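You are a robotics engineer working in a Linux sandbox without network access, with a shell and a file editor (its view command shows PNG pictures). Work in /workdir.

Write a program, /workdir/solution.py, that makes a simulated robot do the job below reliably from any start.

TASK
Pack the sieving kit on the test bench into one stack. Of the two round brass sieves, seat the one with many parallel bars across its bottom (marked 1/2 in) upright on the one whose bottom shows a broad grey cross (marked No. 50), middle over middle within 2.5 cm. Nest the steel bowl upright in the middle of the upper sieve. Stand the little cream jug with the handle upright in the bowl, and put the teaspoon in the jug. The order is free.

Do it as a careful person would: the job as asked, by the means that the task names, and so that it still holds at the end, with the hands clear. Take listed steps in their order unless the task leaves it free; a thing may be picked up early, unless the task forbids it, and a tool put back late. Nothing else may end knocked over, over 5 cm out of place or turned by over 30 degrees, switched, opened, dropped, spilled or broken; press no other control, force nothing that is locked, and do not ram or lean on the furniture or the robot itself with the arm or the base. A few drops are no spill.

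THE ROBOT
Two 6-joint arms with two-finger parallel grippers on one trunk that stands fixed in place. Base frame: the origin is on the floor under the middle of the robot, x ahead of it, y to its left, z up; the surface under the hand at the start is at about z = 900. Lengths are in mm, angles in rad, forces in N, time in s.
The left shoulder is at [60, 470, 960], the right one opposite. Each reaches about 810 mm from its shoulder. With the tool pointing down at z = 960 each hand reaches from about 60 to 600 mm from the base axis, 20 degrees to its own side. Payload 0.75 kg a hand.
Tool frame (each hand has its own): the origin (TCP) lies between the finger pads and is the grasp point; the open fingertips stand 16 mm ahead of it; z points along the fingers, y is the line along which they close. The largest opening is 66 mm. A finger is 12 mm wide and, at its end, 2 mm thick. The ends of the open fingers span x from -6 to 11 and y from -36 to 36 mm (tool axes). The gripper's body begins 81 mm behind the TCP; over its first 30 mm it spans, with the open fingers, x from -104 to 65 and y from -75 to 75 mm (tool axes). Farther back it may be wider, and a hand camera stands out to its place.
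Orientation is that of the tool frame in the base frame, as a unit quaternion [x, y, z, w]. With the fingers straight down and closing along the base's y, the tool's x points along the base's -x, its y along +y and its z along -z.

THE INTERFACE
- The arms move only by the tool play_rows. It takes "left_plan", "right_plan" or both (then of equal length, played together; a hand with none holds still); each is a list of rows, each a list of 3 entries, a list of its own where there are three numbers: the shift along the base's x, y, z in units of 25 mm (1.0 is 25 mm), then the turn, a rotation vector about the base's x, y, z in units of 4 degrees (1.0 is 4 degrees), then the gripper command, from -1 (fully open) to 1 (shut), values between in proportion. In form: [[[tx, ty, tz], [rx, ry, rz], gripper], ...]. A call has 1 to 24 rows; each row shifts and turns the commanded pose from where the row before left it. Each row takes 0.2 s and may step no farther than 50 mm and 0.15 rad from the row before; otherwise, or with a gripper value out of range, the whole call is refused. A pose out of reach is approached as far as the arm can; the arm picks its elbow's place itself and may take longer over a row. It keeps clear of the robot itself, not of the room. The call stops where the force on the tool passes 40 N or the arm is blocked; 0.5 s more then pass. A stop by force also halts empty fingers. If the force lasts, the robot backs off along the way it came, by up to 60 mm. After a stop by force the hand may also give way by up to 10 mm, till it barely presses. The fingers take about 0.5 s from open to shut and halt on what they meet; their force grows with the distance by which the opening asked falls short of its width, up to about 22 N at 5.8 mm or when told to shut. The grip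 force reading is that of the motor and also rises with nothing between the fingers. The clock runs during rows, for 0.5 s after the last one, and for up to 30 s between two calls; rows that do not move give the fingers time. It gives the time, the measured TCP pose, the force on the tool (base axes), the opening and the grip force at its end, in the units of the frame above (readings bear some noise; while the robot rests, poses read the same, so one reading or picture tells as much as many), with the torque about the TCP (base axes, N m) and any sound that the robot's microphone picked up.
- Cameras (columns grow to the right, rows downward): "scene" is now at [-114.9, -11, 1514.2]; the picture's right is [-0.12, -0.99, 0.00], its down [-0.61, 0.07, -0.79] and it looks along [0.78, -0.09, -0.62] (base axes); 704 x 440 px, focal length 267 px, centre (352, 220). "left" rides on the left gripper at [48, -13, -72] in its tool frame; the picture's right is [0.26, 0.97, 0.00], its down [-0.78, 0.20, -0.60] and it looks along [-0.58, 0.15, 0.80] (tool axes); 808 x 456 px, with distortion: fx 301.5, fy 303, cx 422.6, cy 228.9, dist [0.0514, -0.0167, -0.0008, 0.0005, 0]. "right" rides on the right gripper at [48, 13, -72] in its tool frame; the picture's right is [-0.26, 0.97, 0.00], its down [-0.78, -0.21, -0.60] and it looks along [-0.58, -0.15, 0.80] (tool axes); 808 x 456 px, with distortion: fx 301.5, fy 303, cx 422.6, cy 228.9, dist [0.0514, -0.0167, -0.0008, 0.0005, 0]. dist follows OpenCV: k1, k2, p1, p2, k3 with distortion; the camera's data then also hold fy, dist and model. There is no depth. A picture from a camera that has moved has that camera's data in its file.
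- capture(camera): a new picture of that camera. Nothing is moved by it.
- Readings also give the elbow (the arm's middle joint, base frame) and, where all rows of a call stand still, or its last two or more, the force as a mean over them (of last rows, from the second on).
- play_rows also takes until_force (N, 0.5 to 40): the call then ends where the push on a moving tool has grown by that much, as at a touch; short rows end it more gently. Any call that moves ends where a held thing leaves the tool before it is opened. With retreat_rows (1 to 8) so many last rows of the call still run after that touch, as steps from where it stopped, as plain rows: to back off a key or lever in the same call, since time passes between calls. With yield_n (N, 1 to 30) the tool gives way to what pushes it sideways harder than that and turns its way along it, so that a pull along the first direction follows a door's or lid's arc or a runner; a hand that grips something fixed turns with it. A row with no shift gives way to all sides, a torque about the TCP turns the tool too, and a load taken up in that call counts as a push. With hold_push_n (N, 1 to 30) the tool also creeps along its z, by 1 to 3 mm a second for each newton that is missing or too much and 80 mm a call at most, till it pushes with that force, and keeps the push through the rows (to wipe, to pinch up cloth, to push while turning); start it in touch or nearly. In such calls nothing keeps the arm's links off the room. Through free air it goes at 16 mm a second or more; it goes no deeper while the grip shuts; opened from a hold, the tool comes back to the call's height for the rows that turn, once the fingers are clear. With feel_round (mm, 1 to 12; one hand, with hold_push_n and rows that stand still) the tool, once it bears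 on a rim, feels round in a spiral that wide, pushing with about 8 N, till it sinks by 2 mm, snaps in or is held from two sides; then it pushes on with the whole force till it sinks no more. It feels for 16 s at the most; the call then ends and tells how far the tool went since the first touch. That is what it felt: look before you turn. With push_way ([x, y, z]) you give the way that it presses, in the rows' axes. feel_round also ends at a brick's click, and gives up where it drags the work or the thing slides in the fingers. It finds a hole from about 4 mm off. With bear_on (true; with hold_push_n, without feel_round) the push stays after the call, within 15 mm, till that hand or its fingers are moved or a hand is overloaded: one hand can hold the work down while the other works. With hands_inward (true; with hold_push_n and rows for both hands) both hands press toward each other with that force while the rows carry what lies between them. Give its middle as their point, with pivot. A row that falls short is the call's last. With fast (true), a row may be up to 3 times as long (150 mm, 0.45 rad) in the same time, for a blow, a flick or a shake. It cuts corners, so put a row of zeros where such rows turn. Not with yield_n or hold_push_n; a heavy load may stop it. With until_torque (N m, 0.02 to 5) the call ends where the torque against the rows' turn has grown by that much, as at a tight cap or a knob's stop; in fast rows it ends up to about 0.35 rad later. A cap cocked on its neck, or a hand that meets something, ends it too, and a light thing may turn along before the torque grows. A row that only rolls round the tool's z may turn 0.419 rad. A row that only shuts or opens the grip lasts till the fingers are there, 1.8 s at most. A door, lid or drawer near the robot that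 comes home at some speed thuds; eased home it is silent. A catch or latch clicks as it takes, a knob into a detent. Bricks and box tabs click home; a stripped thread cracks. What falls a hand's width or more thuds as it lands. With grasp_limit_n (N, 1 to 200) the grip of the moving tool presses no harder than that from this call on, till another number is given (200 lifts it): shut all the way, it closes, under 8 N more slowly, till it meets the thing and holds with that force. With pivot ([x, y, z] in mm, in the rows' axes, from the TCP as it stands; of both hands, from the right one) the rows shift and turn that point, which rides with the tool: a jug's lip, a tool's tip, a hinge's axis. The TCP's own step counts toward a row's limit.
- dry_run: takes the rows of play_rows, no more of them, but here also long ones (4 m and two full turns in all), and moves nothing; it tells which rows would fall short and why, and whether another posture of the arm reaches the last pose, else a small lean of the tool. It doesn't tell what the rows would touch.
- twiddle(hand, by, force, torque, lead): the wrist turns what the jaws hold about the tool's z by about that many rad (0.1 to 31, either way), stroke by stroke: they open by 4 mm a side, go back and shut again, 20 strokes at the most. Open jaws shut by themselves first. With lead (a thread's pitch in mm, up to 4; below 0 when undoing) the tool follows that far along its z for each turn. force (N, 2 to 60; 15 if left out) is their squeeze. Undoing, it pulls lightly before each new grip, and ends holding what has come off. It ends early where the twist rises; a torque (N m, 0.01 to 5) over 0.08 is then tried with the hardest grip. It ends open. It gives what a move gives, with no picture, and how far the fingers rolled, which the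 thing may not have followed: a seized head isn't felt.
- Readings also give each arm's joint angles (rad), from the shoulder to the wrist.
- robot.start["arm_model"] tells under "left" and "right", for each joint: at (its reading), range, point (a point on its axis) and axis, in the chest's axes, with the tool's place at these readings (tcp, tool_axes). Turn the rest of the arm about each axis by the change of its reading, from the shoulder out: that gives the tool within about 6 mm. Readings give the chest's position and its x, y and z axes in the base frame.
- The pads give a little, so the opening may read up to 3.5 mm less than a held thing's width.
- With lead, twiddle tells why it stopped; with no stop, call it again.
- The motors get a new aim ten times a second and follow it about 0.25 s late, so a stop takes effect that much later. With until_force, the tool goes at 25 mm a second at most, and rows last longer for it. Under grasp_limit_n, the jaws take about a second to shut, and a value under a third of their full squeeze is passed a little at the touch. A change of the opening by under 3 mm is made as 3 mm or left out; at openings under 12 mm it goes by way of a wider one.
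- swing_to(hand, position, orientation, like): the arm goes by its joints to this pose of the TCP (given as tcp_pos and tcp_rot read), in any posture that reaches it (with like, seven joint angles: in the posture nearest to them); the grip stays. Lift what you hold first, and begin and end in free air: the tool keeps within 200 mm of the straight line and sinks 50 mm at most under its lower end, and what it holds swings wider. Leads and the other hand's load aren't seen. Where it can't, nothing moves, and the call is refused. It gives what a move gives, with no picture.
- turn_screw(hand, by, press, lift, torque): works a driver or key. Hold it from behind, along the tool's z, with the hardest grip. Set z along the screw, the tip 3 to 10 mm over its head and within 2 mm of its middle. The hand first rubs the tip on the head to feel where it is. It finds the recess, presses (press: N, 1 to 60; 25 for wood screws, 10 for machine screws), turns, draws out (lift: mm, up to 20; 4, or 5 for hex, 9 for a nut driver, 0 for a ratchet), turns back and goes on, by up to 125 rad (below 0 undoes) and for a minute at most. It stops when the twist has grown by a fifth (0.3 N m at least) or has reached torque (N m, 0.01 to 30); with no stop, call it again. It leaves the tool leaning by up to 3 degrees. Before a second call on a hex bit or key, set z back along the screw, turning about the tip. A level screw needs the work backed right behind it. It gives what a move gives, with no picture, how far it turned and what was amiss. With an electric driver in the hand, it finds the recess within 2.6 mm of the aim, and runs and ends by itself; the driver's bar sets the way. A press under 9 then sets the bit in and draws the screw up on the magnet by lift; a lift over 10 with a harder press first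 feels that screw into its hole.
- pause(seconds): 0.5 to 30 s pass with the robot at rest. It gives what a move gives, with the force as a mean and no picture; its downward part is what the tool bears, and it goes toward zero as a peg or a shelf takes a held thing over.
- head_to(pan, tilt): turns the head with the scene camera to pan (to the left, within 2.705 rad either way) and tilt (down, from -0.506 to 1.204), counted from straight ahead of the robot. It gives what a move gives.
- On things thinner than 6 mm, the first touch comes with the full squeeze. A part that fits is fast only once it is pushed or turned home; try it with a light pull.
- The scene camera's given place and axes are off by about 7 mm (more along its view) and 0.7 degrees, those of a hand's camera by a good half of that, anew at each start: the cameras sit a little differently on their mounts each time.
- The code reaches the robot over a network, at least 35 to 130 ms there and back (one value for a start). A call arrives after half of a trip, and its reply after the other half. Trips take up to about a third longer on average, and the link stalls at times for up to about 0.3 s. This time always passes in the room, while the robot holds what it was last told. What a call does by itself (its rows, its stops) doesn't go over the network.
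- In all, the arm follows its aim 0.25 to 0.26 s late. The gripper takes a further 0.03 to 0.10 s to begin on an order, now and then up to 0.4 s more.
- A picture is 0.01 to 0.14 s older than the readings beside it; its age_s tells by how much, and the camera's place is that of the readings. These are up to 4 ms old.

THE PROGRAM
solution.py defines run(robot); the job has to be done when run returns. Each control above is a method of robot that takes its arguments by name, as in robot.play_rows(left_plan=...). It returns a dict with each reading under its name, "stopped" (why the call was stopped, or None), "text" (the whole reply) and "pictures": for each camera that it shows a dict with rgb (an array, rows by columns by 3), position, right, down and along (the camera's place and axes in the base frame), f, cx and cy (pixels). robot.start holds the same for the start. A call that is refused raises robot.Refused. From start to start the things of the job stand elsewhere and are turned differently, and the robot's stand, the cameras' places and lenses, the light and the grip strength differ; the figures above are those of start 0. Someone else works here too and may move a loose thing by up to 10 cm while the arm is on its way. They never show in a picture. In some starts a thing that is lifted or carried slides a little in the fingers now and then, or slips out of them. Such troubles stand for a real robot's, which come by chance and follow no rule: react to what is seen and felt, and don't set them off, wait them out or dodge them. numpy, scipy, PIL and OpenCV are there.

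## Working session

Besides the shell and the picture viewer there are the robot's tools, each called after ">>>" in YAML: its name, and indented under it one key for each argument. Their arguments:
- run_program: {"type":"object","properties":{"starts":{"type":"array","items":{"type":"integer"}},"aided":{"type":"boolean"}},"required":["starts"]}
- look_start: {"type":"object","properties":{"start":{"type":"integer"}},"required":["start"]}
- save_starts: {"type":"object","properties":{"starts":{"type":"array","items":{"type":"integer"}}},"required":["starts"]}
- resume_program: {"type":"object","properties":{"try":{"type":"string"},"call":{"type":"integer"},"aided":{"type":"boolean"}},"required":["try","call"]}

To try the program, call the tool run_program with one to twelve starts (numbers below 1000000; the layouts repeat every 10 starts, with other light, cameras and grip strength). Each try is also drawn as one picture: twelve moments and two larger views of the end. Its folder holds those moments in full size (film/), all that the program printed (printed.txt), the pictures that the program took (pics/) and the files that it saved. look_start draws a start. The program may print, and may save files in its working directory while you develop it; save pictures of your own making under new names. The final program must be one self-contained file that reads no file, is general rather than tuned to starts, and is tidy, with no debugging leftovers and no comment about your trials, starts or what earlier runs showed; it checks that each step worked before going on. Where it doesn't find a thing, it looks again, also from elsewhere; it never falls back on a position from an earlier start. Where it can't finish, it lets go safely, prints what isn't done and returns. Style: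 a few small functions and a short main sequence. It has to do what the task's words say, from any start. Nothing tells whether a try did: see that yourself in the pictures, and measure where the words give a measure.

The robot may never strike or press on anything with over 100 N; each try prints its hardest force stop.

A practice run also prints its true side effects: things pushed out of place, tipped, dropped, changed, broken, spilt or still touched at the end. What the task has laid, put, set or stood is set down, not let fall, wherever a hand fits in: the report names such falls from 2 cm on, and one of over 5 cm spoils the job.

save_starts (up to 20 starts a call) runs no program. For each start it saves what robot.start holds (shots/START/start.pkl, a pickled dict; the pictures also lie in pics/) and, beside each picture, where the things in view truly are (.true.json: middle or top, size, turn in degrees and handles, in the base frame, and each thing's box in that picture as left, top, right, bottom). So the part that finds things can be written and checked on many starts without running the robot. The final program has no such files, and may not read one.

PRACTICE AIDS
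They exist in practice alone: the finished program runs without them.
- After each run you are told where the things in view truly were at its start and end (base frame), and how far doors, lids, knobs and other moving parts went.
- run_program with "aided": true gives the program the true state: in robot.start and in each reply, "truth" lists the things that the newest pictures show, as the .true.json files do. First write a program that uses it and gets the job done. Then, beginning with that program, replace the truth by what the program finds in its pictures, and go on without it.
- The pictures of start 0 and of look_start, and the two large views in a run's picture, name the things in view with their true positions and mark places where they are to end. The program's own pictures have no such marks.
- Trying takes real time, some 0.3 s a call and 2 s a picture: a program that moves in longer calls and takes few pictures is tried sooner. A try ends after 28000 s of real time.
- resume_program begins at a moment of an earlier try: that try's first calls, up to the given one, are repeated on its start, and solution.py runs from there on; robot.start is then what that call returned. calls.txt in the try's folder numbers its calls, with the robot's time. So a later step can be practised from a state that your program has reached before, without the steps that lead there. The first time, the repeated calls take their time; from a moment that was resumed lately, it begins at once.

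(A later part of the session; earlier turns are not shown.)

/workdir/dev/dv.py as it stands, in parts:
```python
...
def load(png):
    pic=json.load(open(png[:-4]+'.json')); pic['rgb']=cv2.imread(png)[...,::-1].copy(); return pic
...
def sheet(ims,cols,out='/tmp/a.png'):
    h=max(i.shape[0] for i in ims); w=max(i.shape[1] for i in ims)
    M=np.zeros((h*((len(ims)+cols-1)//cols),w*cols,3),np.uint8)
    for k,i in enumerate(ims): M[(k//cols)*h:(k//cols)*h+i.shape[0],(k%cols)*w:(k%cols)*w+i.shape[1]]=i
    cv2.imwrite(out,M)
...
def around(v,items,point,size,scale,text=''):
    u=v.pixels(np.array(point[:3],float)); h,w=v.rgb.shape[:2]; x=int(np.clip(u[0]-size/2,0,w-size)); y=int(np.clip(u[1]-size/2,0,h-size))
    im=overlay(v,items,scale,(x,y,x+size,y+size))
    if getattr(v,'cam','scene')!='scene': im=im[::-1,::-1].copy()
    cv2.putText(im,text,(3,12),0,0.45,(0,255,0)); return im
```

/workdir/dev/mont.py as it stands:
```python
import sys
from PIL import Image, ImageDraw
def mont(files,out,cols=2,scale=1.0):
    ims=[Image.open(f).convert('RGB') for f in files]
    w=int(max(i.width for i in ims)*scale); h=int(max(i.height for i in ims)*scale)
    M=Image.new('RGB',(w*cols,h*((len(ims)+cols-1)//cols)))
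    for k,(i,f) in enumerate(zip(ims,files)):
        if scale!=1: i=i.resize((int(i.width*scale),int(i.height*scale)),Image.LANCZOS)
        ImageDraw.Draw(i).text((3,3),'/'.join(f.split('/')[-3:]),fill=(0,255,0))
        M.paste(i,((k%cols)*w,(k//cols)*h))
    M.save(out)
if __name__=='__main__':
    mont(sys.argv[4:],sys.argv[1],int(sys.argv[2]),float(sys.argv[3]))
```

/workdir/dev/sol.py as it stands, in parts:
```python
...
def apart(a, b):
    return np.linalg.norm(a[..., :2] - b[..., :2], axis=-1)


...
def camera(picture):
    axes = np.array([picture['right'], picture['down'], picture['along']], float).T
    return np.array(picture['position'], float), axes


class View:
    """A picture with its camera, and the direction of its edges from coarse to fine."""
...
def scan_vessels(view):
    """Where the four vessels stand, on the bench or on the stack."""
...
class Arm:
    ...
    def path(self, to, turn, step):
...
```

```bash
cd /workdir; sed -n 420,912p solution.py
```

```text
def seated(pose, base):
    return pose[2] > base[2] + 1 and apart(pose, base) < 20


def find_pinched(views, changes, guess):
    """The pose of the held spoon, which may have swung in the pinch; the hand sees its scoop among reflections."""
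    def poses(trials):
        turns = attitude(guess) * Rot.from_rotvec(trials[:, 3:])
        return posed(placed(PINCH, guess[None])[0] + trials[:, :3] - turns.apply(PINCH), turns)

    def score(trials, level):
        doubt, tried = np.square(trials / [12, 12, 6, 0.08, 0.3, 0.04]), poses(trials)
        by_hand = STEM.match(changes[1], tried, level) + SPOON.match(views[1], tried, level)
        return SPOON.match(changes[0], tried, level) / 2 + by_hand / 4 - penalty(doubt)

    trials = np.meshgrid(np.arange(-32, 33, 4), np.arange(-32, 33, 4), [-9, 0, 9], 0, np.arange(-0.8, 0.9, 0.1), 0)
    best, quality = best_fit(score, np.stack(trials, -1).reshape(-1, 6), [4, 4, 6, 0.04, 0.06, 0.04])
    return accepted(SPOON, poses(best[None])[0], quality)


def spoon_stands(changes, jug):
    """Whether a handle that leans out over the jug's rim has come into all the pictures."""
    def score(poses, level):
        return np.min([HANDLE.match(view, poses, level) for view in changes], 0)

    angles = np.array(list(itertools.product(np.arange(0, 6.2, 0.15), (1.1, 1.2, 1.3), np.arange(0, 6.2, 0.785))))
    turns = Rot.from_euler('ZYX', angles)
    feet = jug[:3] + JUG.height * UP - 21 * heading(angles[:, 0]) - turns.apply([-10, 0, 8])
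    return best_fit(score, posed(feet, turns), [3, 3, 1, 0.04, 0.04, 0.04])[1] > 0.23


def spoon_shows(view, jug, contrast):
    """Whether a streak crosses the otherwise plain mouth of the jug."""
    jug = find([view], JUG, upright(jug, bearing(jug[:3] - view.eye)), 6, stray=3, rise=3, lean=0.001)
    mouth = grid(upright(JUG.height * UP), np.arange(-20, 21))[:, :3]
    grey = np.log(sample(view.rgb, view.pixels(placed(mouth, jug[None]))).mean(-1) + 8.0).reshape(41, 41)
    streaks = np.abs(grey[8:] + grey[:-8] - 2 * grey[4:-4]) * (apart(mouth, UP).reshape(41, 41)[4:-4] < 17)
    return streaks.max(0)[6:-6].mean() > contrast


# The arms

class Arm:
    """One arm with its hand camera. Its pictures correct the camera's seat and the tool's read pose (shift, skew)."""
    finger = np.array([(16.1, 42.9, -12.5), (9.8, 33, 14.8), (0, 33, 14.8), (-13.9, 37, -22.5)])
    finger_bulk = np.array([(12, -1, 17), (-2, -1, 17), (20, 12, -12), (26, 60, -45), (-24, 2, -45), (-24, 60, -45)])

    def __init__(self, robot, name, readings):
        self.robot, self.name, self.readings = robot, name, readings
        self.shoulder = np.array([60, 470 if name == 'left' else -470, 960.0])
        self.opening, self.load, self.shift, self.skew = 66, None, np.zeros(3), Rot.identity()
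        self.seat, self.finger_edges = np.zeros(3), []
        self.calibrate(robot.start['pictures'][name])

    @property
    def at(self):
        return self.shift + self.readings[self.name + '_tcp_pos']

    @property
    def turn(self):
        return self.skew * Rot.from_quat(self.readings[self.name + '_tcp_rot'])

    @property
    def gap(self):
        return self.readings[self.name + '_finger_gap']

    @property
    def held(self):
        """The pose of the thing in the fingers."""
        return posed(self.at + self.turn.apply(self.load[0]), self.turn * self.load[1])

    @held.setter
    def held(self, pose):
        self.load = self.turn.inv().apply(pose[:3] - self.at), self.turn.inv() * attitude(pose)

    def hides(self, view, pose):
        wrist = self.at - self.turn.apply(WRIST * UP)
        links = np.r_[np.linspace(self.at, wrist, 9)[2:], np.linspace(wrist, self.readings[self.name + '_elbow'], 9)]
        return view.beside(links, pose[:3] + 40 * UP).min() < 70

    def yaw(self, at, turn):
        """The tool's yaw, counted so that the wrist never rolls through its end stop."""
        out = bearing(at - self.shoulder)
        return out + wrapped(bearing(turn.apply([0, 1, 0])) - np.pi / 2 - out)

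    def path(self, to, turn, step):
        swing = (self.yaw(to, turn) - self.yaw(self.at, self.turn)) * UP
        slant = (Rot.from_rotvec(-swing) * turn * self.turn.inv()).as_rotvec()
        count = 1 + int(max(np.linalg.norm(to - self.at) / step, (abs(swing[2]) + np.linalg.norm(slant)) / 0.14))
        shares = np.linspace(0, 1, count + 1)[:, None]
        turns = Rot.from_rotvec(shares * swing) * Rot.from_rotvec(shares * slant)
        spins = self.skew.inv().apply((turns[1:] * turns[:-1].inv()).as_rotvec(degrees=True))
        return [[list((to - self.at) / count / 25), list(spin / 4), 1 - self.opening / 33] for spin in spins]

    def play(self, rows, **options):
        for k in range(0, len(rows), 24):
            self.readings.update(self.robot.play_rows(**{self.name + '_plan': rows[k:k + 24]}, **options))
            if self.readings['stopped']:
                raise Setback(self.readings['stopped'])

    def go(self, to, turn=None, within=np.inf, step=35, opening=None):
        """Moves straight, and makes up for what the soft joints leave undone till it is within so many mm."""
        turn = self.turn if turn is None else turn
        self.opening = self.opening if opening is None else opening
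        for _ in range(4):
            self.play(self.path(to, turn, step))
            if np.linalg.norm(to - self.at) < within and (turn * self.turn.inv()).magnitude() < within / 100:
                return

    def bring(self, pose, **options):
        """Moves the held thing to this pose."""
        turn = attitude(pose) * self.load[1].inv()
        self.go(pose[:3] - turn.apply(self.load[0]), turn, **options)
        if self.gap < 1:
            raise Setback('the fingers are empty')

    def rest(self, rows, opening=None, **options):
        self.opening = self.opening if opening is None else opening
        self.play([[[0, 0, 0], [0, 0, 0], 1 - self.opening / 33]] * rows, **options)

    def touch_down(self, opening=None):
        """Sinks until the tool, or what it holds, bears on something."""
        self.rest(14, opening, hold_push_n=5, push_way=[0, 0, -1])

    def park(self):
        home, self.shift = self.shoulder + [190, 0, 200], np.zeros(3)
        if self.at[2] < 1070:
            self.go(np.r_[self.at[:2], 1090])
        if apart(self.at, home) > 30:
            self.go(home, DOWN, step=45, opening=66)

    def view(self, picture, seat, hidden=()):
        eye, axes = camera(picture)
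        eye = self.at + self.skew.apply(eye + self.shift - self.at) + self.turn.apply(seat)
        return View(picture, eye, self.skew.as_matrix() @ axes, (6, 3, 1.2, 18), hidden)

    def calibrate(self, picture):
        """Finds the camera's seat from the open fingers' outline, which stays put from picture to picture."""
        view = self.view(picture, np.zeros(3))
        self.finger_edges.append(view.edges)
        view.edges = np.mean(self.finger_edges, 0)
        steps = np.r_[np.linspace(0, 1, 13, False), np.linspace(1, 2, 6, False), np.linspace(2, 3, 14)]
        edge = np.stack([np.interp(steps, range(4), axis) for axis in self.finger.T], -1)
        outline, axes = np.stack([edge, edge * [1, -1, 1]]), self.turn.as_matrix().T

        def score(seats, level):
            return view.along((outline - seats[:, None, None]) @ axes + self.at, level).mean((1, 2))

        self.seat = max((climb(score, start, [5, 5, 5]) for start in (self.seat, 0 * UP)), key=lambda fit: fit[1])[0]

    def look(self):
        picture = self.robot.capture(camera=self.name)['pictures'][self.name]
        if self.gap > 64 and len(self.finger_edges) < 4:
            self.calibrate(picture)
        bulk = self.finger_bulk + [0, self.gap / 2, 0]
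        return self.view(picture, self.seat, [self.at + self.turn.apply(bulk * [1, side, 1]) for side in (1, -1)])

    def sight(self, shape, pose, reach, **doubt):
        """Finds a standing vessel, and corrects the readings so that they have it upright at this pose."""
        view = self.look()
        seen = find([view], shape, upright(pose), reach, **doubt)
        level = leaning(seen).inv()
        if (level * self.skew).magnitude() > 0.25:
            raise Setback(f'the {shape.name} does not stand upright')
        self.skew = level * self.skew
        self.shift = self.shift + pose[:3] - self.at - level.apply(seen[:3] - self.at)
        return view


def follow(views, shape, pose):
    """Where a standing vessel is now, should someone have moved it."""
    return find(views, shape, pose, 108, stray=3, rise=0.1, lean=0.001)


def unmoved(views, shape, pose):
    now = follow(views, shape, pose)
    if apart(now, pose) > 15:
        raise Setback(f'the {shape.name} has been moved')
    return now


class Watch:
    """The head's camera and the free hand's camera, brought into agreement on the vessel that takes a thing."""

    def __init__(self, arm, shape, pose):
        self.arm, self.shape, self.pose = arm, shape, pose
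        self.empty = self.aim()

    def aim(self):
        way = bearing(self.pose[:3] - self.arm.shoulder)
        squint = np.copysign(0.17, self.arm.shoulder[1])
        self.arm.go(np.r_[self.pose[:2], BENCH + 230] - 280 * heading(way), tool(way - squint, 0.4), within=20)
        view = head_view(self.arm.robot)
        self.pose = follow([view], self.shape, self.pose)
        rise, lean = (3, 0.005) if self.shape is JUG else (10, 0.06)
        return view, self.arm.sight(self.shape, self.pose, 60, stray=25, rise=rise, lean=lean, least=0.35)

    def look(self):
        """Both views, once it is sure that the vessel still stands where it stood."""
        views = [head_view(self.arm.robot), self.arm.look()]
        self.pose = unmoved(views, self.shape, self.pose)
        return views

    def changes(self, views):
        return [view.since(empty) for view, empty in zip(views, self.empty)]

    def place(self, fit, height=0):
        """The pose that fit stands for, which is counted from the vessel's foot."""
        return raised(upright(self.pose) + fit, height)


# Choosing a grip

class Grip(namedtuple('Grip', 'offset tilt lean opening')):
    """How a hand holds a thing: the TCP's offset from its foot (forward, left, up) and the tool's slant."""

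    def pose(self, foot, yaw):
        return foot[:3] + Rot.from_rotvec(yaw * UP).apply(self.offset), tool(yaw, self.tilt, self.lean)


def rim_grips(radius, height, lean, opening):
    return [Grip((0, side * radius, height), tilt, -side * lean, opening)
            for side, tilt in itertools.product((1, -1), np.radians([0, 15, 30, 42]))]


# The jug is safest with its belly in the fingers; a tilted tool reaches farther, but the bowl's rim keeps it higher.
GRIPS = {BARS: rim_grips(99, 30, 0.17, 40), BOWL: rim_grips(74, 53, 0.31, 36),
         JUG: [Grip((-1, 0, height), np.radians(tilt), 0, 66)
               for tilt, height in ((25, 28), (30, 32), (35, 39), (40, 46), (45, 51), (50, 56))]}


def obstacles(where, but):
    """The other things as upright cylinders: the middle of each top, and its radius."""
    tops = {shape: [(pose[:3] + shape.height * UP, shape.radius)] for shape, pose in where.items() if shape is not but}
    return sum(tops.values(), [(where[JUG][:3] + 46 * heading(where[JUG][5]) + 62 * UP, 10)])


def awkwardness(arm, grip, foot, yaw, rise, near):
    """A cost for stretching, twisting, coming from the bench's crowded back, or nearing the obstacles."""
    at, turn = grip.pose(foot, yaw)
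    half = grip.opening / 2
    hull = np.array([(5, half + 3, 15), (12, half + 10, -5), (-8, half + 10, -5), (18, half + 18, -25),
                     (-15, half + 18, -25), (27, half + 27, -55), (-27, half + 27, -55), (28, 77, -81), (-28, 77, -81),
                     (28, 40, -81), (-28, 40, -81), (28, 0, -81), (-28, 0, -81), (62, 20, -72), (-115, 30, -100)])
    points = at + turn.apply(np.r_[hull, hull * [1, -1, 1]])
    depths = [np.minimum(radius - apart(points, top), top[2] - points[:, 2]).max() + 8 for top, radius in near]
    stretch = np.linalg.norm(at + rise * UP - turn.apply(WRIST * UP) - arm.shoulder - arm.shift) - REACH
    twist = wrapped(yaw - bearing(at - arm.shoulder))
    behind = (at[0] - foot[0] + apart(at, foot)) / 30
    strain = max(stretch / 4, stretch - 18, 0) + twist ** 2 / 2 + twist ** 6 / 50
    return max([0] + depths) / 2 + strain + behind + 3 * grip.tilt + grip.offset[2] / 5


def plan(arm, shape, grips, where, goal, carry):
    """The best grip, with the yaws for taking the vessel and setting it down; no finger may meet the jug's handle."""
    def best_yaw(grip, foot, near=(), handle=0):
        yaws = np.radians(np.arange(-180, 180, 10))
        costs = [awkwardness(arm, grip, foot, yaw, max(carry - foot[2], RETREAT), near) for yaw in yaws]
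        return min(zip(costs + handle * np.sin(yaws - foot[5]) ** 12, yaws))

    near, handle = obstacles(where, but=shape), 24 if shape is JUG else 0
    options = [(best_yaw(grip, where[shape], near, handle), best_yaw(grip, goal), grip) for grip in grips]
    take, put, grip = min(options, key=lambda option: option[0][0] + option[1][0])
    return grip, take[1], put[1]


# The steps

def come_down(arm, at, turn):
    arm.go(at + 50 * UP, turn)
    arm.go(at, turn, within=12)


def approach(arm, shape, pose, yaw, tilt):
    """Looks at a vessel from nearby, and brings the arm into agreement with the head's camera on it."""
    back, height = (120 * np.sin(tilt), 45 + 120 * np.cos(tilt)) if shape is JUG else (85 + 100 * tilt, 170)
    come_down(arm, pose[:3] - back * heading(yaw) + height * UP, tool(yaw, tilt))
    view = head_view(arm.robot)
    if not arm.hides(view, pose):
        unmoved([view], shape, pose)
    arm.sight(shape, pose, 60, stray=25, rise=10, lean=0.06, least=0.35)


def close_on(arm, shape, pose, narrowest, widest):
    arm.rest(4, opening=0, grasp_limit_n=200)
    if not narrowest < arm.gap < widest:
        raise Setback(f'the fingers missed the {shape.name}')
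    arm.held = pose


def take_vessel(arm, shape, pose, grip, yaw):
    approach(arm, shape, pose, yaw, grip.tilt)
    at, turn = grip.pose(pose, yaw)
    ready = (93 - grip.offset[2]) / np.cos(grip.tilt) if shape is JUG else 45
    arm.go(at - turn.apply((ready + 10 if shape is JUG else 100) * UP), turn, within=10)
    arm.sight(shape, pose, 28, stray=10, rise=4, lean=0.015)
    for share, within in ((1, 3 if shape is JUG else 6), (0.65, np.inf), (0.3, np.inf), (0, 6)):
        arm.go(at - turn.apply(share * ready * UP), turn, within, step=12, opening=grip.opening)
    close_on(arm, shape, pose, *((52, 70) if shape is JUG else (1, 10)))


def spoon_grip(arm, spoon):
    """The TCP, yaw and tilt for a pinch on the broad part of the handle, with the scoop behind the fingers."""
    at = np.r_[spoon[:2], BENCH + 17] - 40 * heading(spoon[5])
    out = bearing(at - arm.shoulder)
    twist = np.clip(wrapped(spoon[5] + np.pi - out), -2.8, 2.8)
    return at, out + twist, np.interp(apart(at, arm.shoulder), (560, 630), (0.25, 0.55)) * np.cos(twist)


def take_spoon(arm, pose):
    at, yaw, tilt = spoon_grip(arm, pose)
    turn = tool(yaw, 1.7 * tilt)
    come_down(arm, pose[:3] - turn.apply([-48, 0, 143]), turn)
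    pose = find([arm.look()], LYING, pose, 108, rise=4, lean=0.01, ways=np.radians(np.arange(-16, 17, 4)), least=0.12)
    at, yaw, tilt = spoon_grip(arm, pose)
    arm.go(at + 85 * UP, tool(yaw, tilt), opening=28)
    arm.go(at + 35 * UP, tool(yaw, tilt), within=6, step=15)
    across = heading(pose[5] + np.pi / 2)
    flat = upright(np.r_[pose[:2], BENCH], pose[5])
    seen = find([arm.look()], HANDLE, flat, 12, stray=6, rise=0.5, lean=0.001, least=0.45)
    at, yaw, tilt = spoon_grip(arm, upright(pose[:3] + across * ((seen - pose)[:3] @ across), seen[5]))
    arm.go(at + 22 * UP, tool(yaw, tilt), within=4, opening=24)
    arm.go(at + 12 * UP, tool(yaw, tilt))
    arm.touch_down()
    arm.go(np.r_[at[:2], arm.at[2]], tool(yaw, tilt))
    arm.touch_down(opening=14)  # narrower, in case a finger rests on the spoon's neighbour
    close_on(arm, SPOON, upright(arm.at - 40 * heading(yaw) - 16 * UP, yaw + np.pi), 4, 11)


def lift(arm, height):
    arm.bring(np.r_[arm.held[:2], height, arm.held[3:]], within=15, step=15)


def let_go(arm, way=UP):
    arm.rest(3, opening=min(arm.gap + 22, 66))
    arm.load, start, turn = None, arm.at, arm.turn
    for distance in (30, RETREAT):
        arm.go(start + distance * way, turn, step=15)


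def deliver(arm, watch, carry, lower):
    """Lifts the held thing and lowers it into place, anew after a setback; failing that, puts it back."""
    origin = arm.held
    for attempt in range(4):
        try:
            lift(arm, carry)
            if attempt:
                watch.aim()
            return lower()
        except Setback as setback:
            if arm.gap < 1:
                raise
            print(f'Lifting again: {setback}')
    lift(arm, carry + 40)
    for height in (carry + 40 - origin[2], 40, 15):
        arm.bring(raised(origin, height), step=20)
    raise Setback(f'the {watch.shape.name} would not take the thing')


def lower_spoon(arm, watch, fit):
    for height in (115, 92):
        arm.bring(watch.place(fit, height), within=8, step=20)
        views = watch.look()
        arm.held = find_pinched(views, watch.changes(views), arm.held)
    arm.bring(watch.place(fit, 85), within=4)
    for height in (60, 30, 0):
        arm.bring(watch.place(fit, height), step=12)
    if np.linalg.norm((find(watch.changes(watch.look()), HANDLE, arm.held, 16, stray=5) - watch.place(fit))[:3]) > 25:
        raise Setback('the teaspoon has not gone into the jug')


def lower_vessel(arm, watch, shape, fit):
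    near = dict(reach=32, stray=5 if shape is JUG else 10, least=0.16)
    wide = near if shape is JUG else dict(reach=42, stray=15, rise=10, lean=0.1)
    top = arm.held[2] - watch.place(fit)[2]
    for heights, doubt in (((top,), wide), ((top / 2 + 15, 30), near)):
        for height in heights:
            arm.bring(watch.place(fit, height), step=15)
        arm.held = find(watch.look(), shape, arm.held, **doubt)
    arm.bring(watch.place(fit, 15), step=12)
    arm.touch_down()
    arm.held = find(watch.look(), shape, arm.held, **near)
    if np.linalg.norm((arm.held - watch.place(fit))[:3]) > 10:
        raise Setback(f'the {shape.name} does not sit in the middle')


def put_spoon(arm, watcher, where, spoon, perhaps_in):
    sieve = BARS if where[BARS][2] > BENCH + 1 else CROSS
    Watch(watcher, sieve, where[sieve])  # levels the watcher, for which the jug is too small
    watch = Watch(watcher, JUG, where[JUG])
    yaw = bearing(watch.pose[:3] - arm.shoulder) + 0.4
    approach(arm, JUG, watch.pose, yaw, np.interp(apart(watch.pose, arm.shoulder), (540, 660), (0.4, 0.85)))
    if perhaps_in and spoon_shows(arm.look(), watch.pose, 0.42):
        return True
    take_spoon(arm, spoon)
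    fit = np.r_[15 * heading(yaw) + 78 * UP, 1.36 * heading(yaw - np.pi / 2)[:2], yaw + np.pi]
    deliver(arm, watch, watch.pose[2] + 130, lambda: lower_spoon(arm, watch, fit))
    let_go(arm, -arm.turn.apply(UP))
    arm.park()
    return spoon_stands(watch.changes(watch.look()), watch.pose)


def stack(arm, watcher, where, shape, base, jolted):
    watch = Watch(watcher, base, where[base])
    carry = BENCH + {BARS: 90, BOWL: 160, JUG: 145}[shape]
    seat = upright((shape.level - base.level) * UP)
    arm.shift = watcher.shift  # a first guess at how the head's camera is off
    grips = GRIPS[JUG][-1:] if jolted and shape is JUG else GRIPS[shape]  # the last clears a spoon leaning any way
    grip, take, put = plan(arm, shape, grips, where, watch.place(seat), carry)
    take_vessel(arm, shape, where[shape], grip, take)
    way = arm.held[5] + put - take
    fit = seat + upright((-4 if shape is JUG else 0) * heading(way), way)
    deliver(arm, watch, carry, lambda: lower_vessel(arm, watch, shape, fit))
    let_go(arm)


def stand_up(arm, pose, pile):
    """Pinches the fallen jug lightly at its mouth and swings it upright where it lay, leaning away from the pile."""
    def go(ahead, height, swing, within=np.inf):
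        turn = Rot.from_rotvec(swing * heading(pose[5] - np.pi / 2)) * tool(yaw + wrapped(2 * (pose[5] - yaw)) / 2)
        arm.go(pose[:3] + ahead * heading(pose[5]) + height * UP, turn, within, step=12)

    out = bearing(pose[:3] - arm.shoulder)
    yaw = out + wrapped(2 * (pose[5] - out)) / 2
    come_down(arm, pose[:3] - 80 * heading(yaw) + 150 * UP, tool(yaw))
    ways = np.radians([-15, 0, 15, 165, 180, 195])
    pose = find([arm.look()], FALLEN, pose, 44, stray=25, rise=10, lean=0.001, ways=ways, least=0.5)
    go(28, 110, 0, within=6)
    pose = find([arm.look()], FALLEN, pose, 20, stray=10, rise=5, lean=0.001, least=0.3)
    first = 0.3 * np.cos(pose[5] - bearing(pile - pose)) - 0.3
    for height, within in ((75, 3), (55, np.inf), (35, 5)):
        go(29, height, first, within)
    arm.rest(9, opening=0, grasp_limit_n=7)
    for ahead, height, swing in ((15, 65, 0.4), (0, 80, 0.8), (-10, 68, 1.15)):
        go(ahead, height, first + swing)
    let_go(arm)


def withdraw(arm):
    """Sets down whatever the hand holds, lets go and parks."""
    height = np.inf
    while arm.load and arm.gap > 1 and arm.at[2] < height - 5:
        height = arm.at[2]
        arm.touch_down()
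    if arm.opening == 0:
        let_go(arm)
    arm.park()


def survey(robot, arms, misses):
    """A view of the whole bench with the hands clear; after each miss it is taken from elsewhere."""
    for arm in arms:
        withdraw(arm)
    robot.head_to(pan=[-0.1, -0.3, 0.1][misses % 3], tilt=0.8)
    return head_view(robot)


def nearest_first(arms, pose):
    return sorted(arms, key=lambda arm: apart(arm.shoulder, pose))


def run(robot):
    readings = dict(robot.start)
    arms = [Arm(robot, name, readings) for name in ('left', 'right')]
    steps, spoon_in, jolted, spoon_tries, misses = STACK, False, False, 0, 0
    for _ in range(20):
        try:
            view = survey(robot, arms, misses)
            where = scan_vessels(view)
            steps = [(shape, base) for shape, base in STACK if not seated(where[shape], where[base])]
            if jolted and not steps:
                spoon_in, jolted = spoon_in and spoon_shows(view, where[JUG], 0.17), False
            fallen = scan_fallen(view, where) if jolted else None
            if fallen is not None:
                stand_up(nearest_first(arms, fallen)[0], fallen, where[CROSS])
            elif not spoon_in and spoon_tries < (4 if steps else 10):
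                spoon_tries += 1
                spoon = scan_spoon(view, where)[misses // 4 % 3]
                spoon_in = put_spoon(*nearest_first(arms, spoon), where, spoon, perhaps_in=spoon_tries > 1)
            elif steps:
                stack(*nearest_first(arms, where[steps[0][0]]), where, *steps[0], jolted)
            else:
                break
            misses = 0
        except (Setback, robot.Refused) as setback:
            print(f'Looking again: {setback}')
            jolted, misses = jolted or steps == [(JUG, BOWL)], misses + 1
    for arm in arms:
        with suppress(Setback, robot.Refused):
            withdraw(arm)
    for shape, base in steps + [(SPOON, JUG)] * (jolted or not spoon_in):
        print(f'Not done: the {shape.name} has not been seen in the {base.name}')
```

```bash
cd /workdir; ls runs/068_start220 runs/068_start220/film; ls runs/068_start220/pics | grep png | tr '\n' ' '; cat runs/068_start220/printed.txt; cat runs/068_start220/calls.txt | cut -c1-200 | tail -80; cat /tmp/mont.py
```

```text
runs/068_start220:
calls.txt
film
film.png
pics
printed.txt
solution.py

runs/068_start220/film:
00_0s.png
01_17s.png
02_49s.png
03_62s.png
04_78s.png
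05_106s.png
06_125s.png
07_157s.png
08_180s.png
09_203s.png
10_244s.png
11_253s.png
000_left.png 000_right.png 000_scene.png 004_scene.png 006_scene.png 007_left.png 009_scene.png 010_left.png 014_scene.png 015_right.png 020_right.png 025_right.png 040_scene.png 041_left.png 044_scene.png 045_left.png 051_scene.png 052_left.png 059_scene.png 060_left.png 064_scene.png 066_scene.png 067_right.png 070_scene.png 071_left.png 073_left.png 085_scene.png 086_right.png 089_scene.png 090_right.png 094_scene.png 095_right.png 103_scene.png 105_scene.png 106_left.png 109_scene.png 110_right.png 112_right.png 123_scene.png 124_left.png 127_scene.png 128_left.png 131_scene.png 132_left.png 140_scene.png 142_scene.png 143_left.png 146_scene.png 147_right.png 149_right.png 159_scene.png 160_left.png 163_scene.png 164_left.png 167_scene.png 168_left.png 176_scene.png 178_scene.png 179_right.png 182_scene.png 183_left.png 185_left.png 201_scene.png Looking again: stopped in row 1 (left hand): the held thing left the tool; the commanded pose is now the measured one
103 141.7 s play_rows
104 143.3 s play_rows
105 146.1 s play_rows
106 147.0 s play_rows
107 152.2 s play_rows
108 152.2 s capture
109 152.3 s capture
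110 155.3 s play_rows
111 156.5 s play_rows
112 156.5 s capture
113 156.6 s capture
114 159.1 s play_rows
115 162.5 s play_rows
116 162.6 s capture
117 162.6 s capture
118 166.4 s play_rows
119 167.5 s play_rows
120 169.1 s play_rows
121 171.7 s play_rows
122 175.4 s play_rows
123 176.5 s head_to
124 176.5 s capture
125 179.9 s play_rows
126 179.9 s capture
127 180.4 s capture
128 183.5 s play_rows
129 184.4 s play_rows
130 184.5 s capture
131 185.0 s capture
132 186.4 s play_rows
133 186.4 s capture
134 187.9 s play_rows
135 188.8 s play_rows
136 189.8 s play_rows
137 190.8 s play_rows
138 192.3 s play_rows
139 194.9 s play_rows
140 195.9 s play_rows
141 199.8 s play_rows
142 199.9 s capture
143 200.0 s capture
144 202.7 s play_rows
145 203.4 s play_rows
146 203.5 s capture
147 203.6 s capture
148 206.2 s play_rows
149 209.6 s play_rows
150 209.6 s capture
151 209.7 s capture
152 213.1 s play_rows
153 214.2 s play_rows
154 215.8 s play_rows
155 218.3 s play_rows
156 221.5 s play_rows
157 222.6 s head_to
158 222.6 s capture
159 226.1 s play_rows
160 226.2 s capture
161 226.6 s capture
162 230.3 s play_rows
163 231.3 s play_rows
164 231.3 s capture
165 231.8 s capture
166 233.3 s play_rows
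167 233.4 s capture
168 234.6 s play_rows
169 235.3 s play_rows
170 236.3 s play_rows
171 237.3 s play_rows
172 238.2 s play_rows
173 240.0 s play_rows
174 241.8 s play_rows
175 242.7 s play_rows
176 244.0 s play_rows
177 245.2 s play_rows
178 246.6 s play_rows
179 249.3 s play_rows
180 252.1 s play_rows
181 253.3 s head_to
182 253.3 s capture
import sys,glob
from PIL import Image, ImageDraw
run,a,b=sys.argv[1],int(sys.argv[2]),int(sys.argv[3]); cams=sys.argv[4] if len(sys.argv)>4 else 'slr'
crop=eval(sys.argv[5]) if len(sys.argv)>5 else (290,100,500,250)
fs=[f for f in sorted(glob.glob('/workdir/runs/%s/pics/*.png'%run)) if a<=int(f.split('/')[-1][:3])<=b and f.split('/')[-1][4] in cams]
W,H=400,270; C=4
im=Image.new('RGB',(C*W,H*((len(fs)+C-1)//C)))
for k,f in enumerate(fs):
    t=Image.open(f)
    t=t.crop(crop) if 'scene' in f else t.crop((130,20,680,390))
    t=t.resize((W,H),Image.BICUBIC); ImageDraw.Draw(t).text((4,4),f.split('/')[-1],fill='yellow'); im.paste(t,((k%C)*W,(k//C)*H))
im.save('/tmp/m.png'); print([f.split('/')[-1][:5] for f in fs])
```

```bash
cd /workdir; python3 /tmp/mont.py 068_start220 176 201 slr; python3 /tmp/mont.py 068_start220 176 201 slr >/dev/null; cp /tmp/m.png /tmp/m220.png
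```

```text
['176_s', '178_s', '179_r', '182_s', '183_l', '185_l', '201_s']
```

View /workdir/runs/068_start220/film.png

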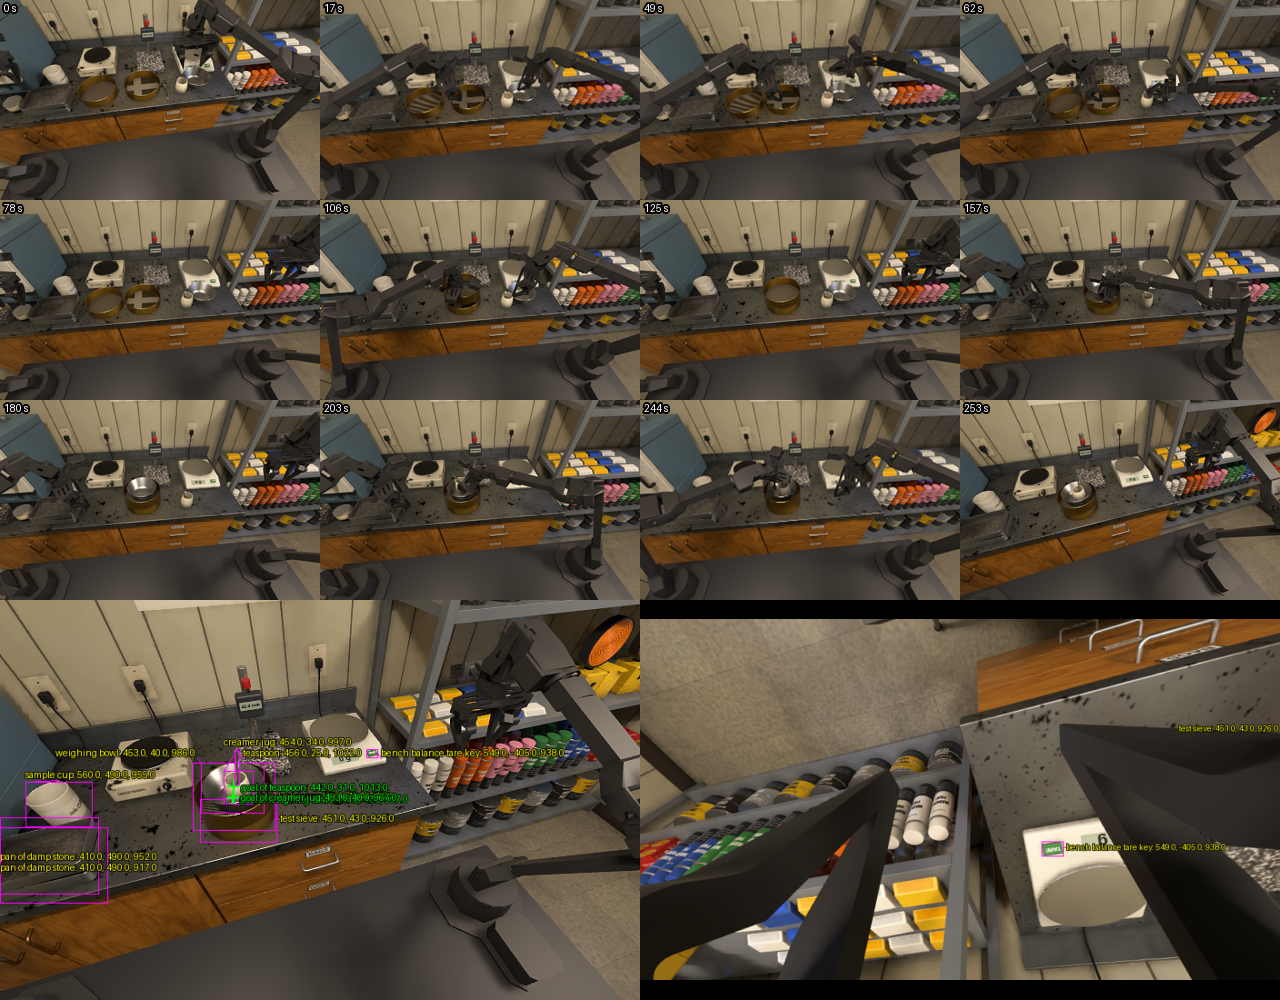

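View /tmp/m220.png

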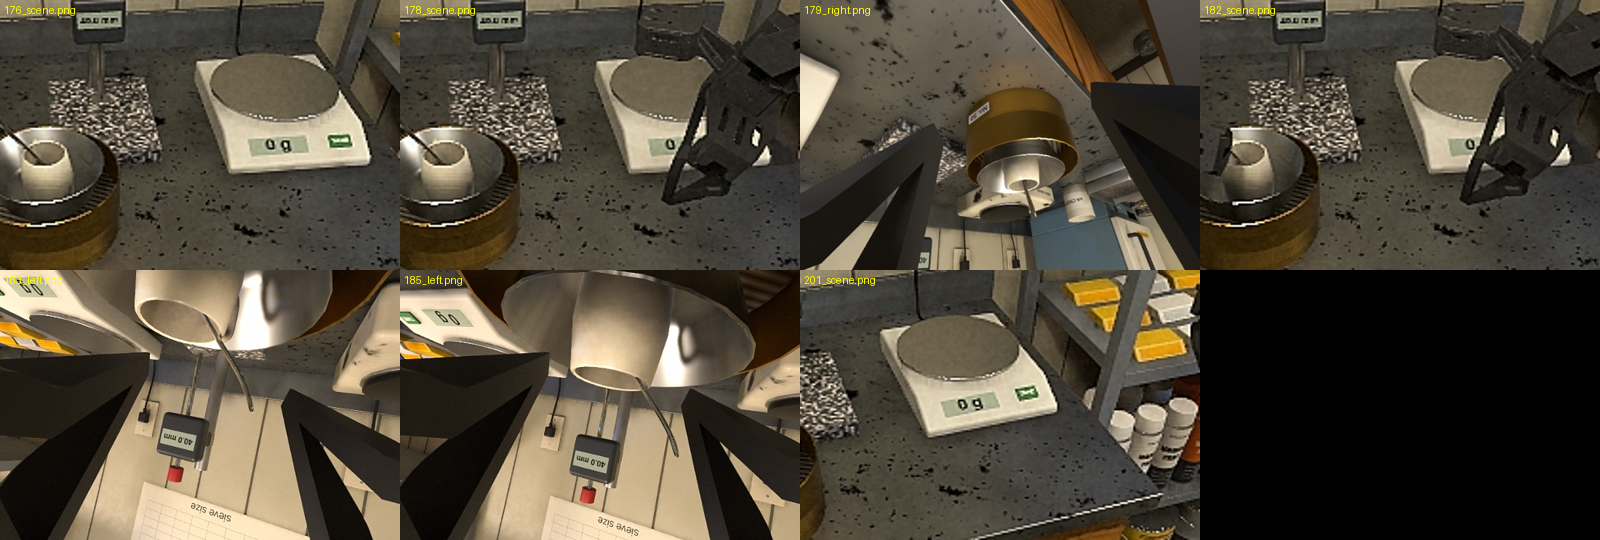

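```bash
cd /workdir; cat dev/t53.py; cat runs/068_start220/pics/176_scene.json | head -40
```

```text
"""rebuilds the watcher's views of an unlogged run"""
import sys,glob,numpy as np,cv2,pickle
sys.path.insert(0,'/workdir/dev'); import sol,dv
from scipy.spatial.transform import Rotation as Rot
S=pickle.load(open('/workdir/shots/0/start.pkl','rb'))
class Fake:
    def __init__(s,run): s.dir='/workdir/runs/%s/pics/'%run; s.readings={}; s.start={'pictures':{h:s.load(0,h) for h in('left','right')}}
    def load(s,n,cam):
        p=dv.load(s.dir+'%03d_%s.png'%(n,cam))
        if cam!='scene':
            e0,a0=sol.camera(S['pictures'][cam]); R0=Rot.from_quat(S[cam+'_tcp_rot']); e,a=sol.camera(p)
            R=Rot.from_matrix(a@a0.T)*R0
            s.readings.update({cam+'_tcp_rot':R.as_quat(),cam+'_tcp_pos':e-R.apply(R0.inv().apply(e0-S[cam+'_tcp_pos'])),cam+'_finger_gap':66})
        return p
    def capture(s,camera): return {'pictures':{camera:s.pic}}
    def at(s,n,cam): s.pic=s.load(n,cam)
if __name__=='__main__':
    r=Fake('063_start218'); print([f[-13:-4] for f in sorted(glob.glob(r.dir+'*.png'))][:12])
    arm=sol.Arm(r,'left',r.readings)
    ns=[int(f.split('/')[-1][:3]) for f in sorted(glob.glob(r.dir+'*_left.png'))]
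    def head(n): r.at(n,'scene'); return sol.head_view(r)
    def left(n): r.at(n,'left'); return arm.look()
    where=sol.scan_vessels(head(4))
    r.at(ns[1],'left'); arm.sight(sol.CROSS,where[sol.CROSS],60,stray=25,rise=10,lean=0.06)
    eh=head(ns[2]-1); jug=sol.follow([eh],sol.JUG,where[sol.JUG]); r.at(ns[2],'left'); arm.sight(sol.JUG,jug,60,stray=25,rise=3,lean=0.005); ew=left(ns[2])
    out=dict(jug=jug,eh=eh,ew=ew,looks=[[head(40),left(41)]])
    r.at(45,'left'); arm.sight(sol.JUG,jug,60,stray=25,rise=3,lean=0.005)
    out['looks']+=[[head(n-1),left(n)] for n in(49,53,61,69)]
    pickle.dump(out,open('/tmp/c218.pkl','wb')); print(jug,arm.shift,arm.skew.as_rotvec(degrees=True))
{"position": [-121.0, -8.6, 1502.1], "right": [-0.0992, -0.9951, 0.0], "down": [-0.713, 0.0711, -0.6975], "along": [0.6941, -0.0692, -0.7166], "f": 308.2, "cx": 352.0, "cy": 220.0, "age_s": 0.048}
```

```bash
cd /workdir/dev; cat > t60.py <<'E'
import sys,glob,numpy as np
sys.path.insert(0,'/workdir/dev'); import sol,dv
np.set_printoptions(precision=1,suppress=True)
for f in sys.argv[1:]:
    p=dv.load('/workdir/runs/'+f); v=sol.View(p,*sol.camera(p),(2,1.2,.7,8))
    w=sol.scan_vessels(v)
    print(f,{s.name:w[s][:3] for s in w},[ (s.name,round(sol.apart(w[s],w[b]),1)) for s,b in sol.STACK])
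E
python3 t60.py 068_start220/pics/176_scene.png 068_start220/pics/201_scene.png 068_start220/pics/140_scene.png; cat dv.py | head -60
```

```text
068_start220/pics/176_scene.png {'No. 50 sieve': array([456.,  33., 900.]), '1/2 in sieve': array([456.,  34., 952.]), 'jug': array([490.,  29., 958.]), 'bowl': array([459.,  31., 956.])} [('1/2 in sieve', np.float64(1.0)), ('bowl', np.float64(4.2)), ('jug', np.float64(31.1))]
068_start220/pics/201_scene.png {'No. 50 sieve': array([453.,  33., 900.]), '1/2 in sieve': array([452.,  32., 952.]), 'jug': array([449.,  21., 958.]), 'bowl': array([455.,  31., 956.])} [('1/2 in sieve', np.float64(1.4)), ('bowl', np.float64(3.2)), ('jug', np.float64(11.7))]
068_start220/pics/140_scene.png {'No. 50 sieve': array([456.,  33., 900.]), '1/2 in sieve': array([456.,  33., 952.]), 'jug': array([ 411., -213.,  900.]), 'bowl': array([460.,  33., 956.])} [('1/2 in sieve', np.float64(0.0)), ('bowl', np.float64(4.0)), ('jug', np.float64(250.8))]
import sys; sys.path.insert(0,'/workdir/dev')
import numpy as np, cv2, json, pickle, glob, os
def load(png):
    pic=json.load(open(png[:-4]+'.json')); pic['rgb']=cv2.imread(png)[...,::-1].copy(); return pic
class Spy:
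    """records the lines that a match draws"""
    def __init__(s,v): s.v=v; s.L=[]
    def __getattr__(s,k): return getattr(s.v,k)
    def along(s,lines,level): s.L.append(s.v.pixels(lines)); return s.v.along(lines,level)
def overlay(v,items,scale=2,box=None,text=''):
    im=cv2.resize(np.clip(v.rgb,0,255).astype(np.uint8)[...,::-1],None,fx=scale,fy=scale,interpolation=cv2.INTER_CUBIC)
    for k,(shape,pose) in enumerate(items):
        s=Spy(v); shape.match(s,np.array([pose],float),2)
        for L in s.L:
            for u,w in L.reshape(-1,2):
                if abs(u)<3000 and abs(w)<3000: cv2.circle(im,(int(round((u+.5)*scale-.5)),int(round((w+.5)*scale-.5))),1,[(0,255,0),(0,0,255),(255,255,0),(255,0,255),(0,255,255)][k%5],-1)
    if box is not None: im=im[int(box[1]*scale):int(box[3]*scale),int(box[0]*scale):int(box[2]*scale)].copy()
    cv2.putText(im,text,(3,12),0,0.45,(0,255,0))
    return im
def sheet(ims,cols,out='/tmp/a.png'):
    h=max(i.shape[0] for i in ims); w=max(i.shape[1] for i in ims)
    M=np.zeros((h*((len(ims)+cols-1)//cols),w*cols,3),np.uint8)
    for k,i in enumerate(ims): M[(k//cols)*h:(k//cols)*h+i.shape[0],(k%cols)*w:(k%cols)*w+i.shape[1]]=i
    cv2.imwrite(out,M)
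_M={}
def png(run,n):
    if run not in _M:
        L=pickle.load(open(run+'/log.pkl','rb')); ns=[i for i,c in enumerate(L) if c[0]=='capture']
        fs=sorted(f for f in glob.glob(run+'/pics/*.png') if not os.path.basename(f).startswith('000'))
        _M[run]=dict(zip(ns,fs[-len(ns):]))
    return _M[run][n]
def view(run,d):
    import sol
    v=sol.View(load(png(run,d['n'])),d['eye'],d['axes'],(2,1.2,0.7,8) if d['cam']=='scene' else (6,3,1.2,18),d['hidden']); v.n=d['n']; v.cam=d['cam']; return v
def finds(run): return pickle.load(open(run+'/finds.pkl','rb'))
def around(v,items,point,size,scale,text=''):
    u=v.pixels(np.array(point[:3],float)); h,w=v.rgb.shape[:2]; x=int(np.clip(u[0]-size/2,0,w-size)); y=int(np.clip(u[1]-size/2,0,h-size))
    im=overlay(v,items,scale,(x,y,x+size,y+size))
    if getattr(v,'cam','scene')!='scene': im=im[::-1,::-1].copy()
    cv2.putText(im,text,(3,12),0,0.45,(0,255,0)); return im
```

```bash
cd /workdir/dev; cat > t61.py <<'E'
import sys,glob,numpy as np,cv2
sys.path.insert(0,'/workdir/dev'); import sol,dv
np.set_printoptions(precision=1,suppress=True)
ims=[]
for f in sys.argv[1:]:
    p=dv.load('/workdir/runs/'+f); v=sol.View(p,*sol.camera(p),(2,1.2,.7,8))
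    w=sol.scan_vessels(v)
    c=w[sol.BOWL][:3]+[0,0,40]
    ims+= [dv.around(v,[],c,110,5,f[-14:]), dv.around(v,[(sol.JUG,w[sol.JUG]),(sol.BOWL,w[sol.BOWL])],c,110,5)]
dv.sheet(ims,2)
E
python3 t61.py 068_start220/pics/176_scene.png 068_start220/pics/201_scene.png; python3 /tmp/mont.py 068_start220 159 168 sl "(220,100,430,250)"
```

```text
['159_s', '160_l', '163_s', '164_l', '167_s', '168_l']
```

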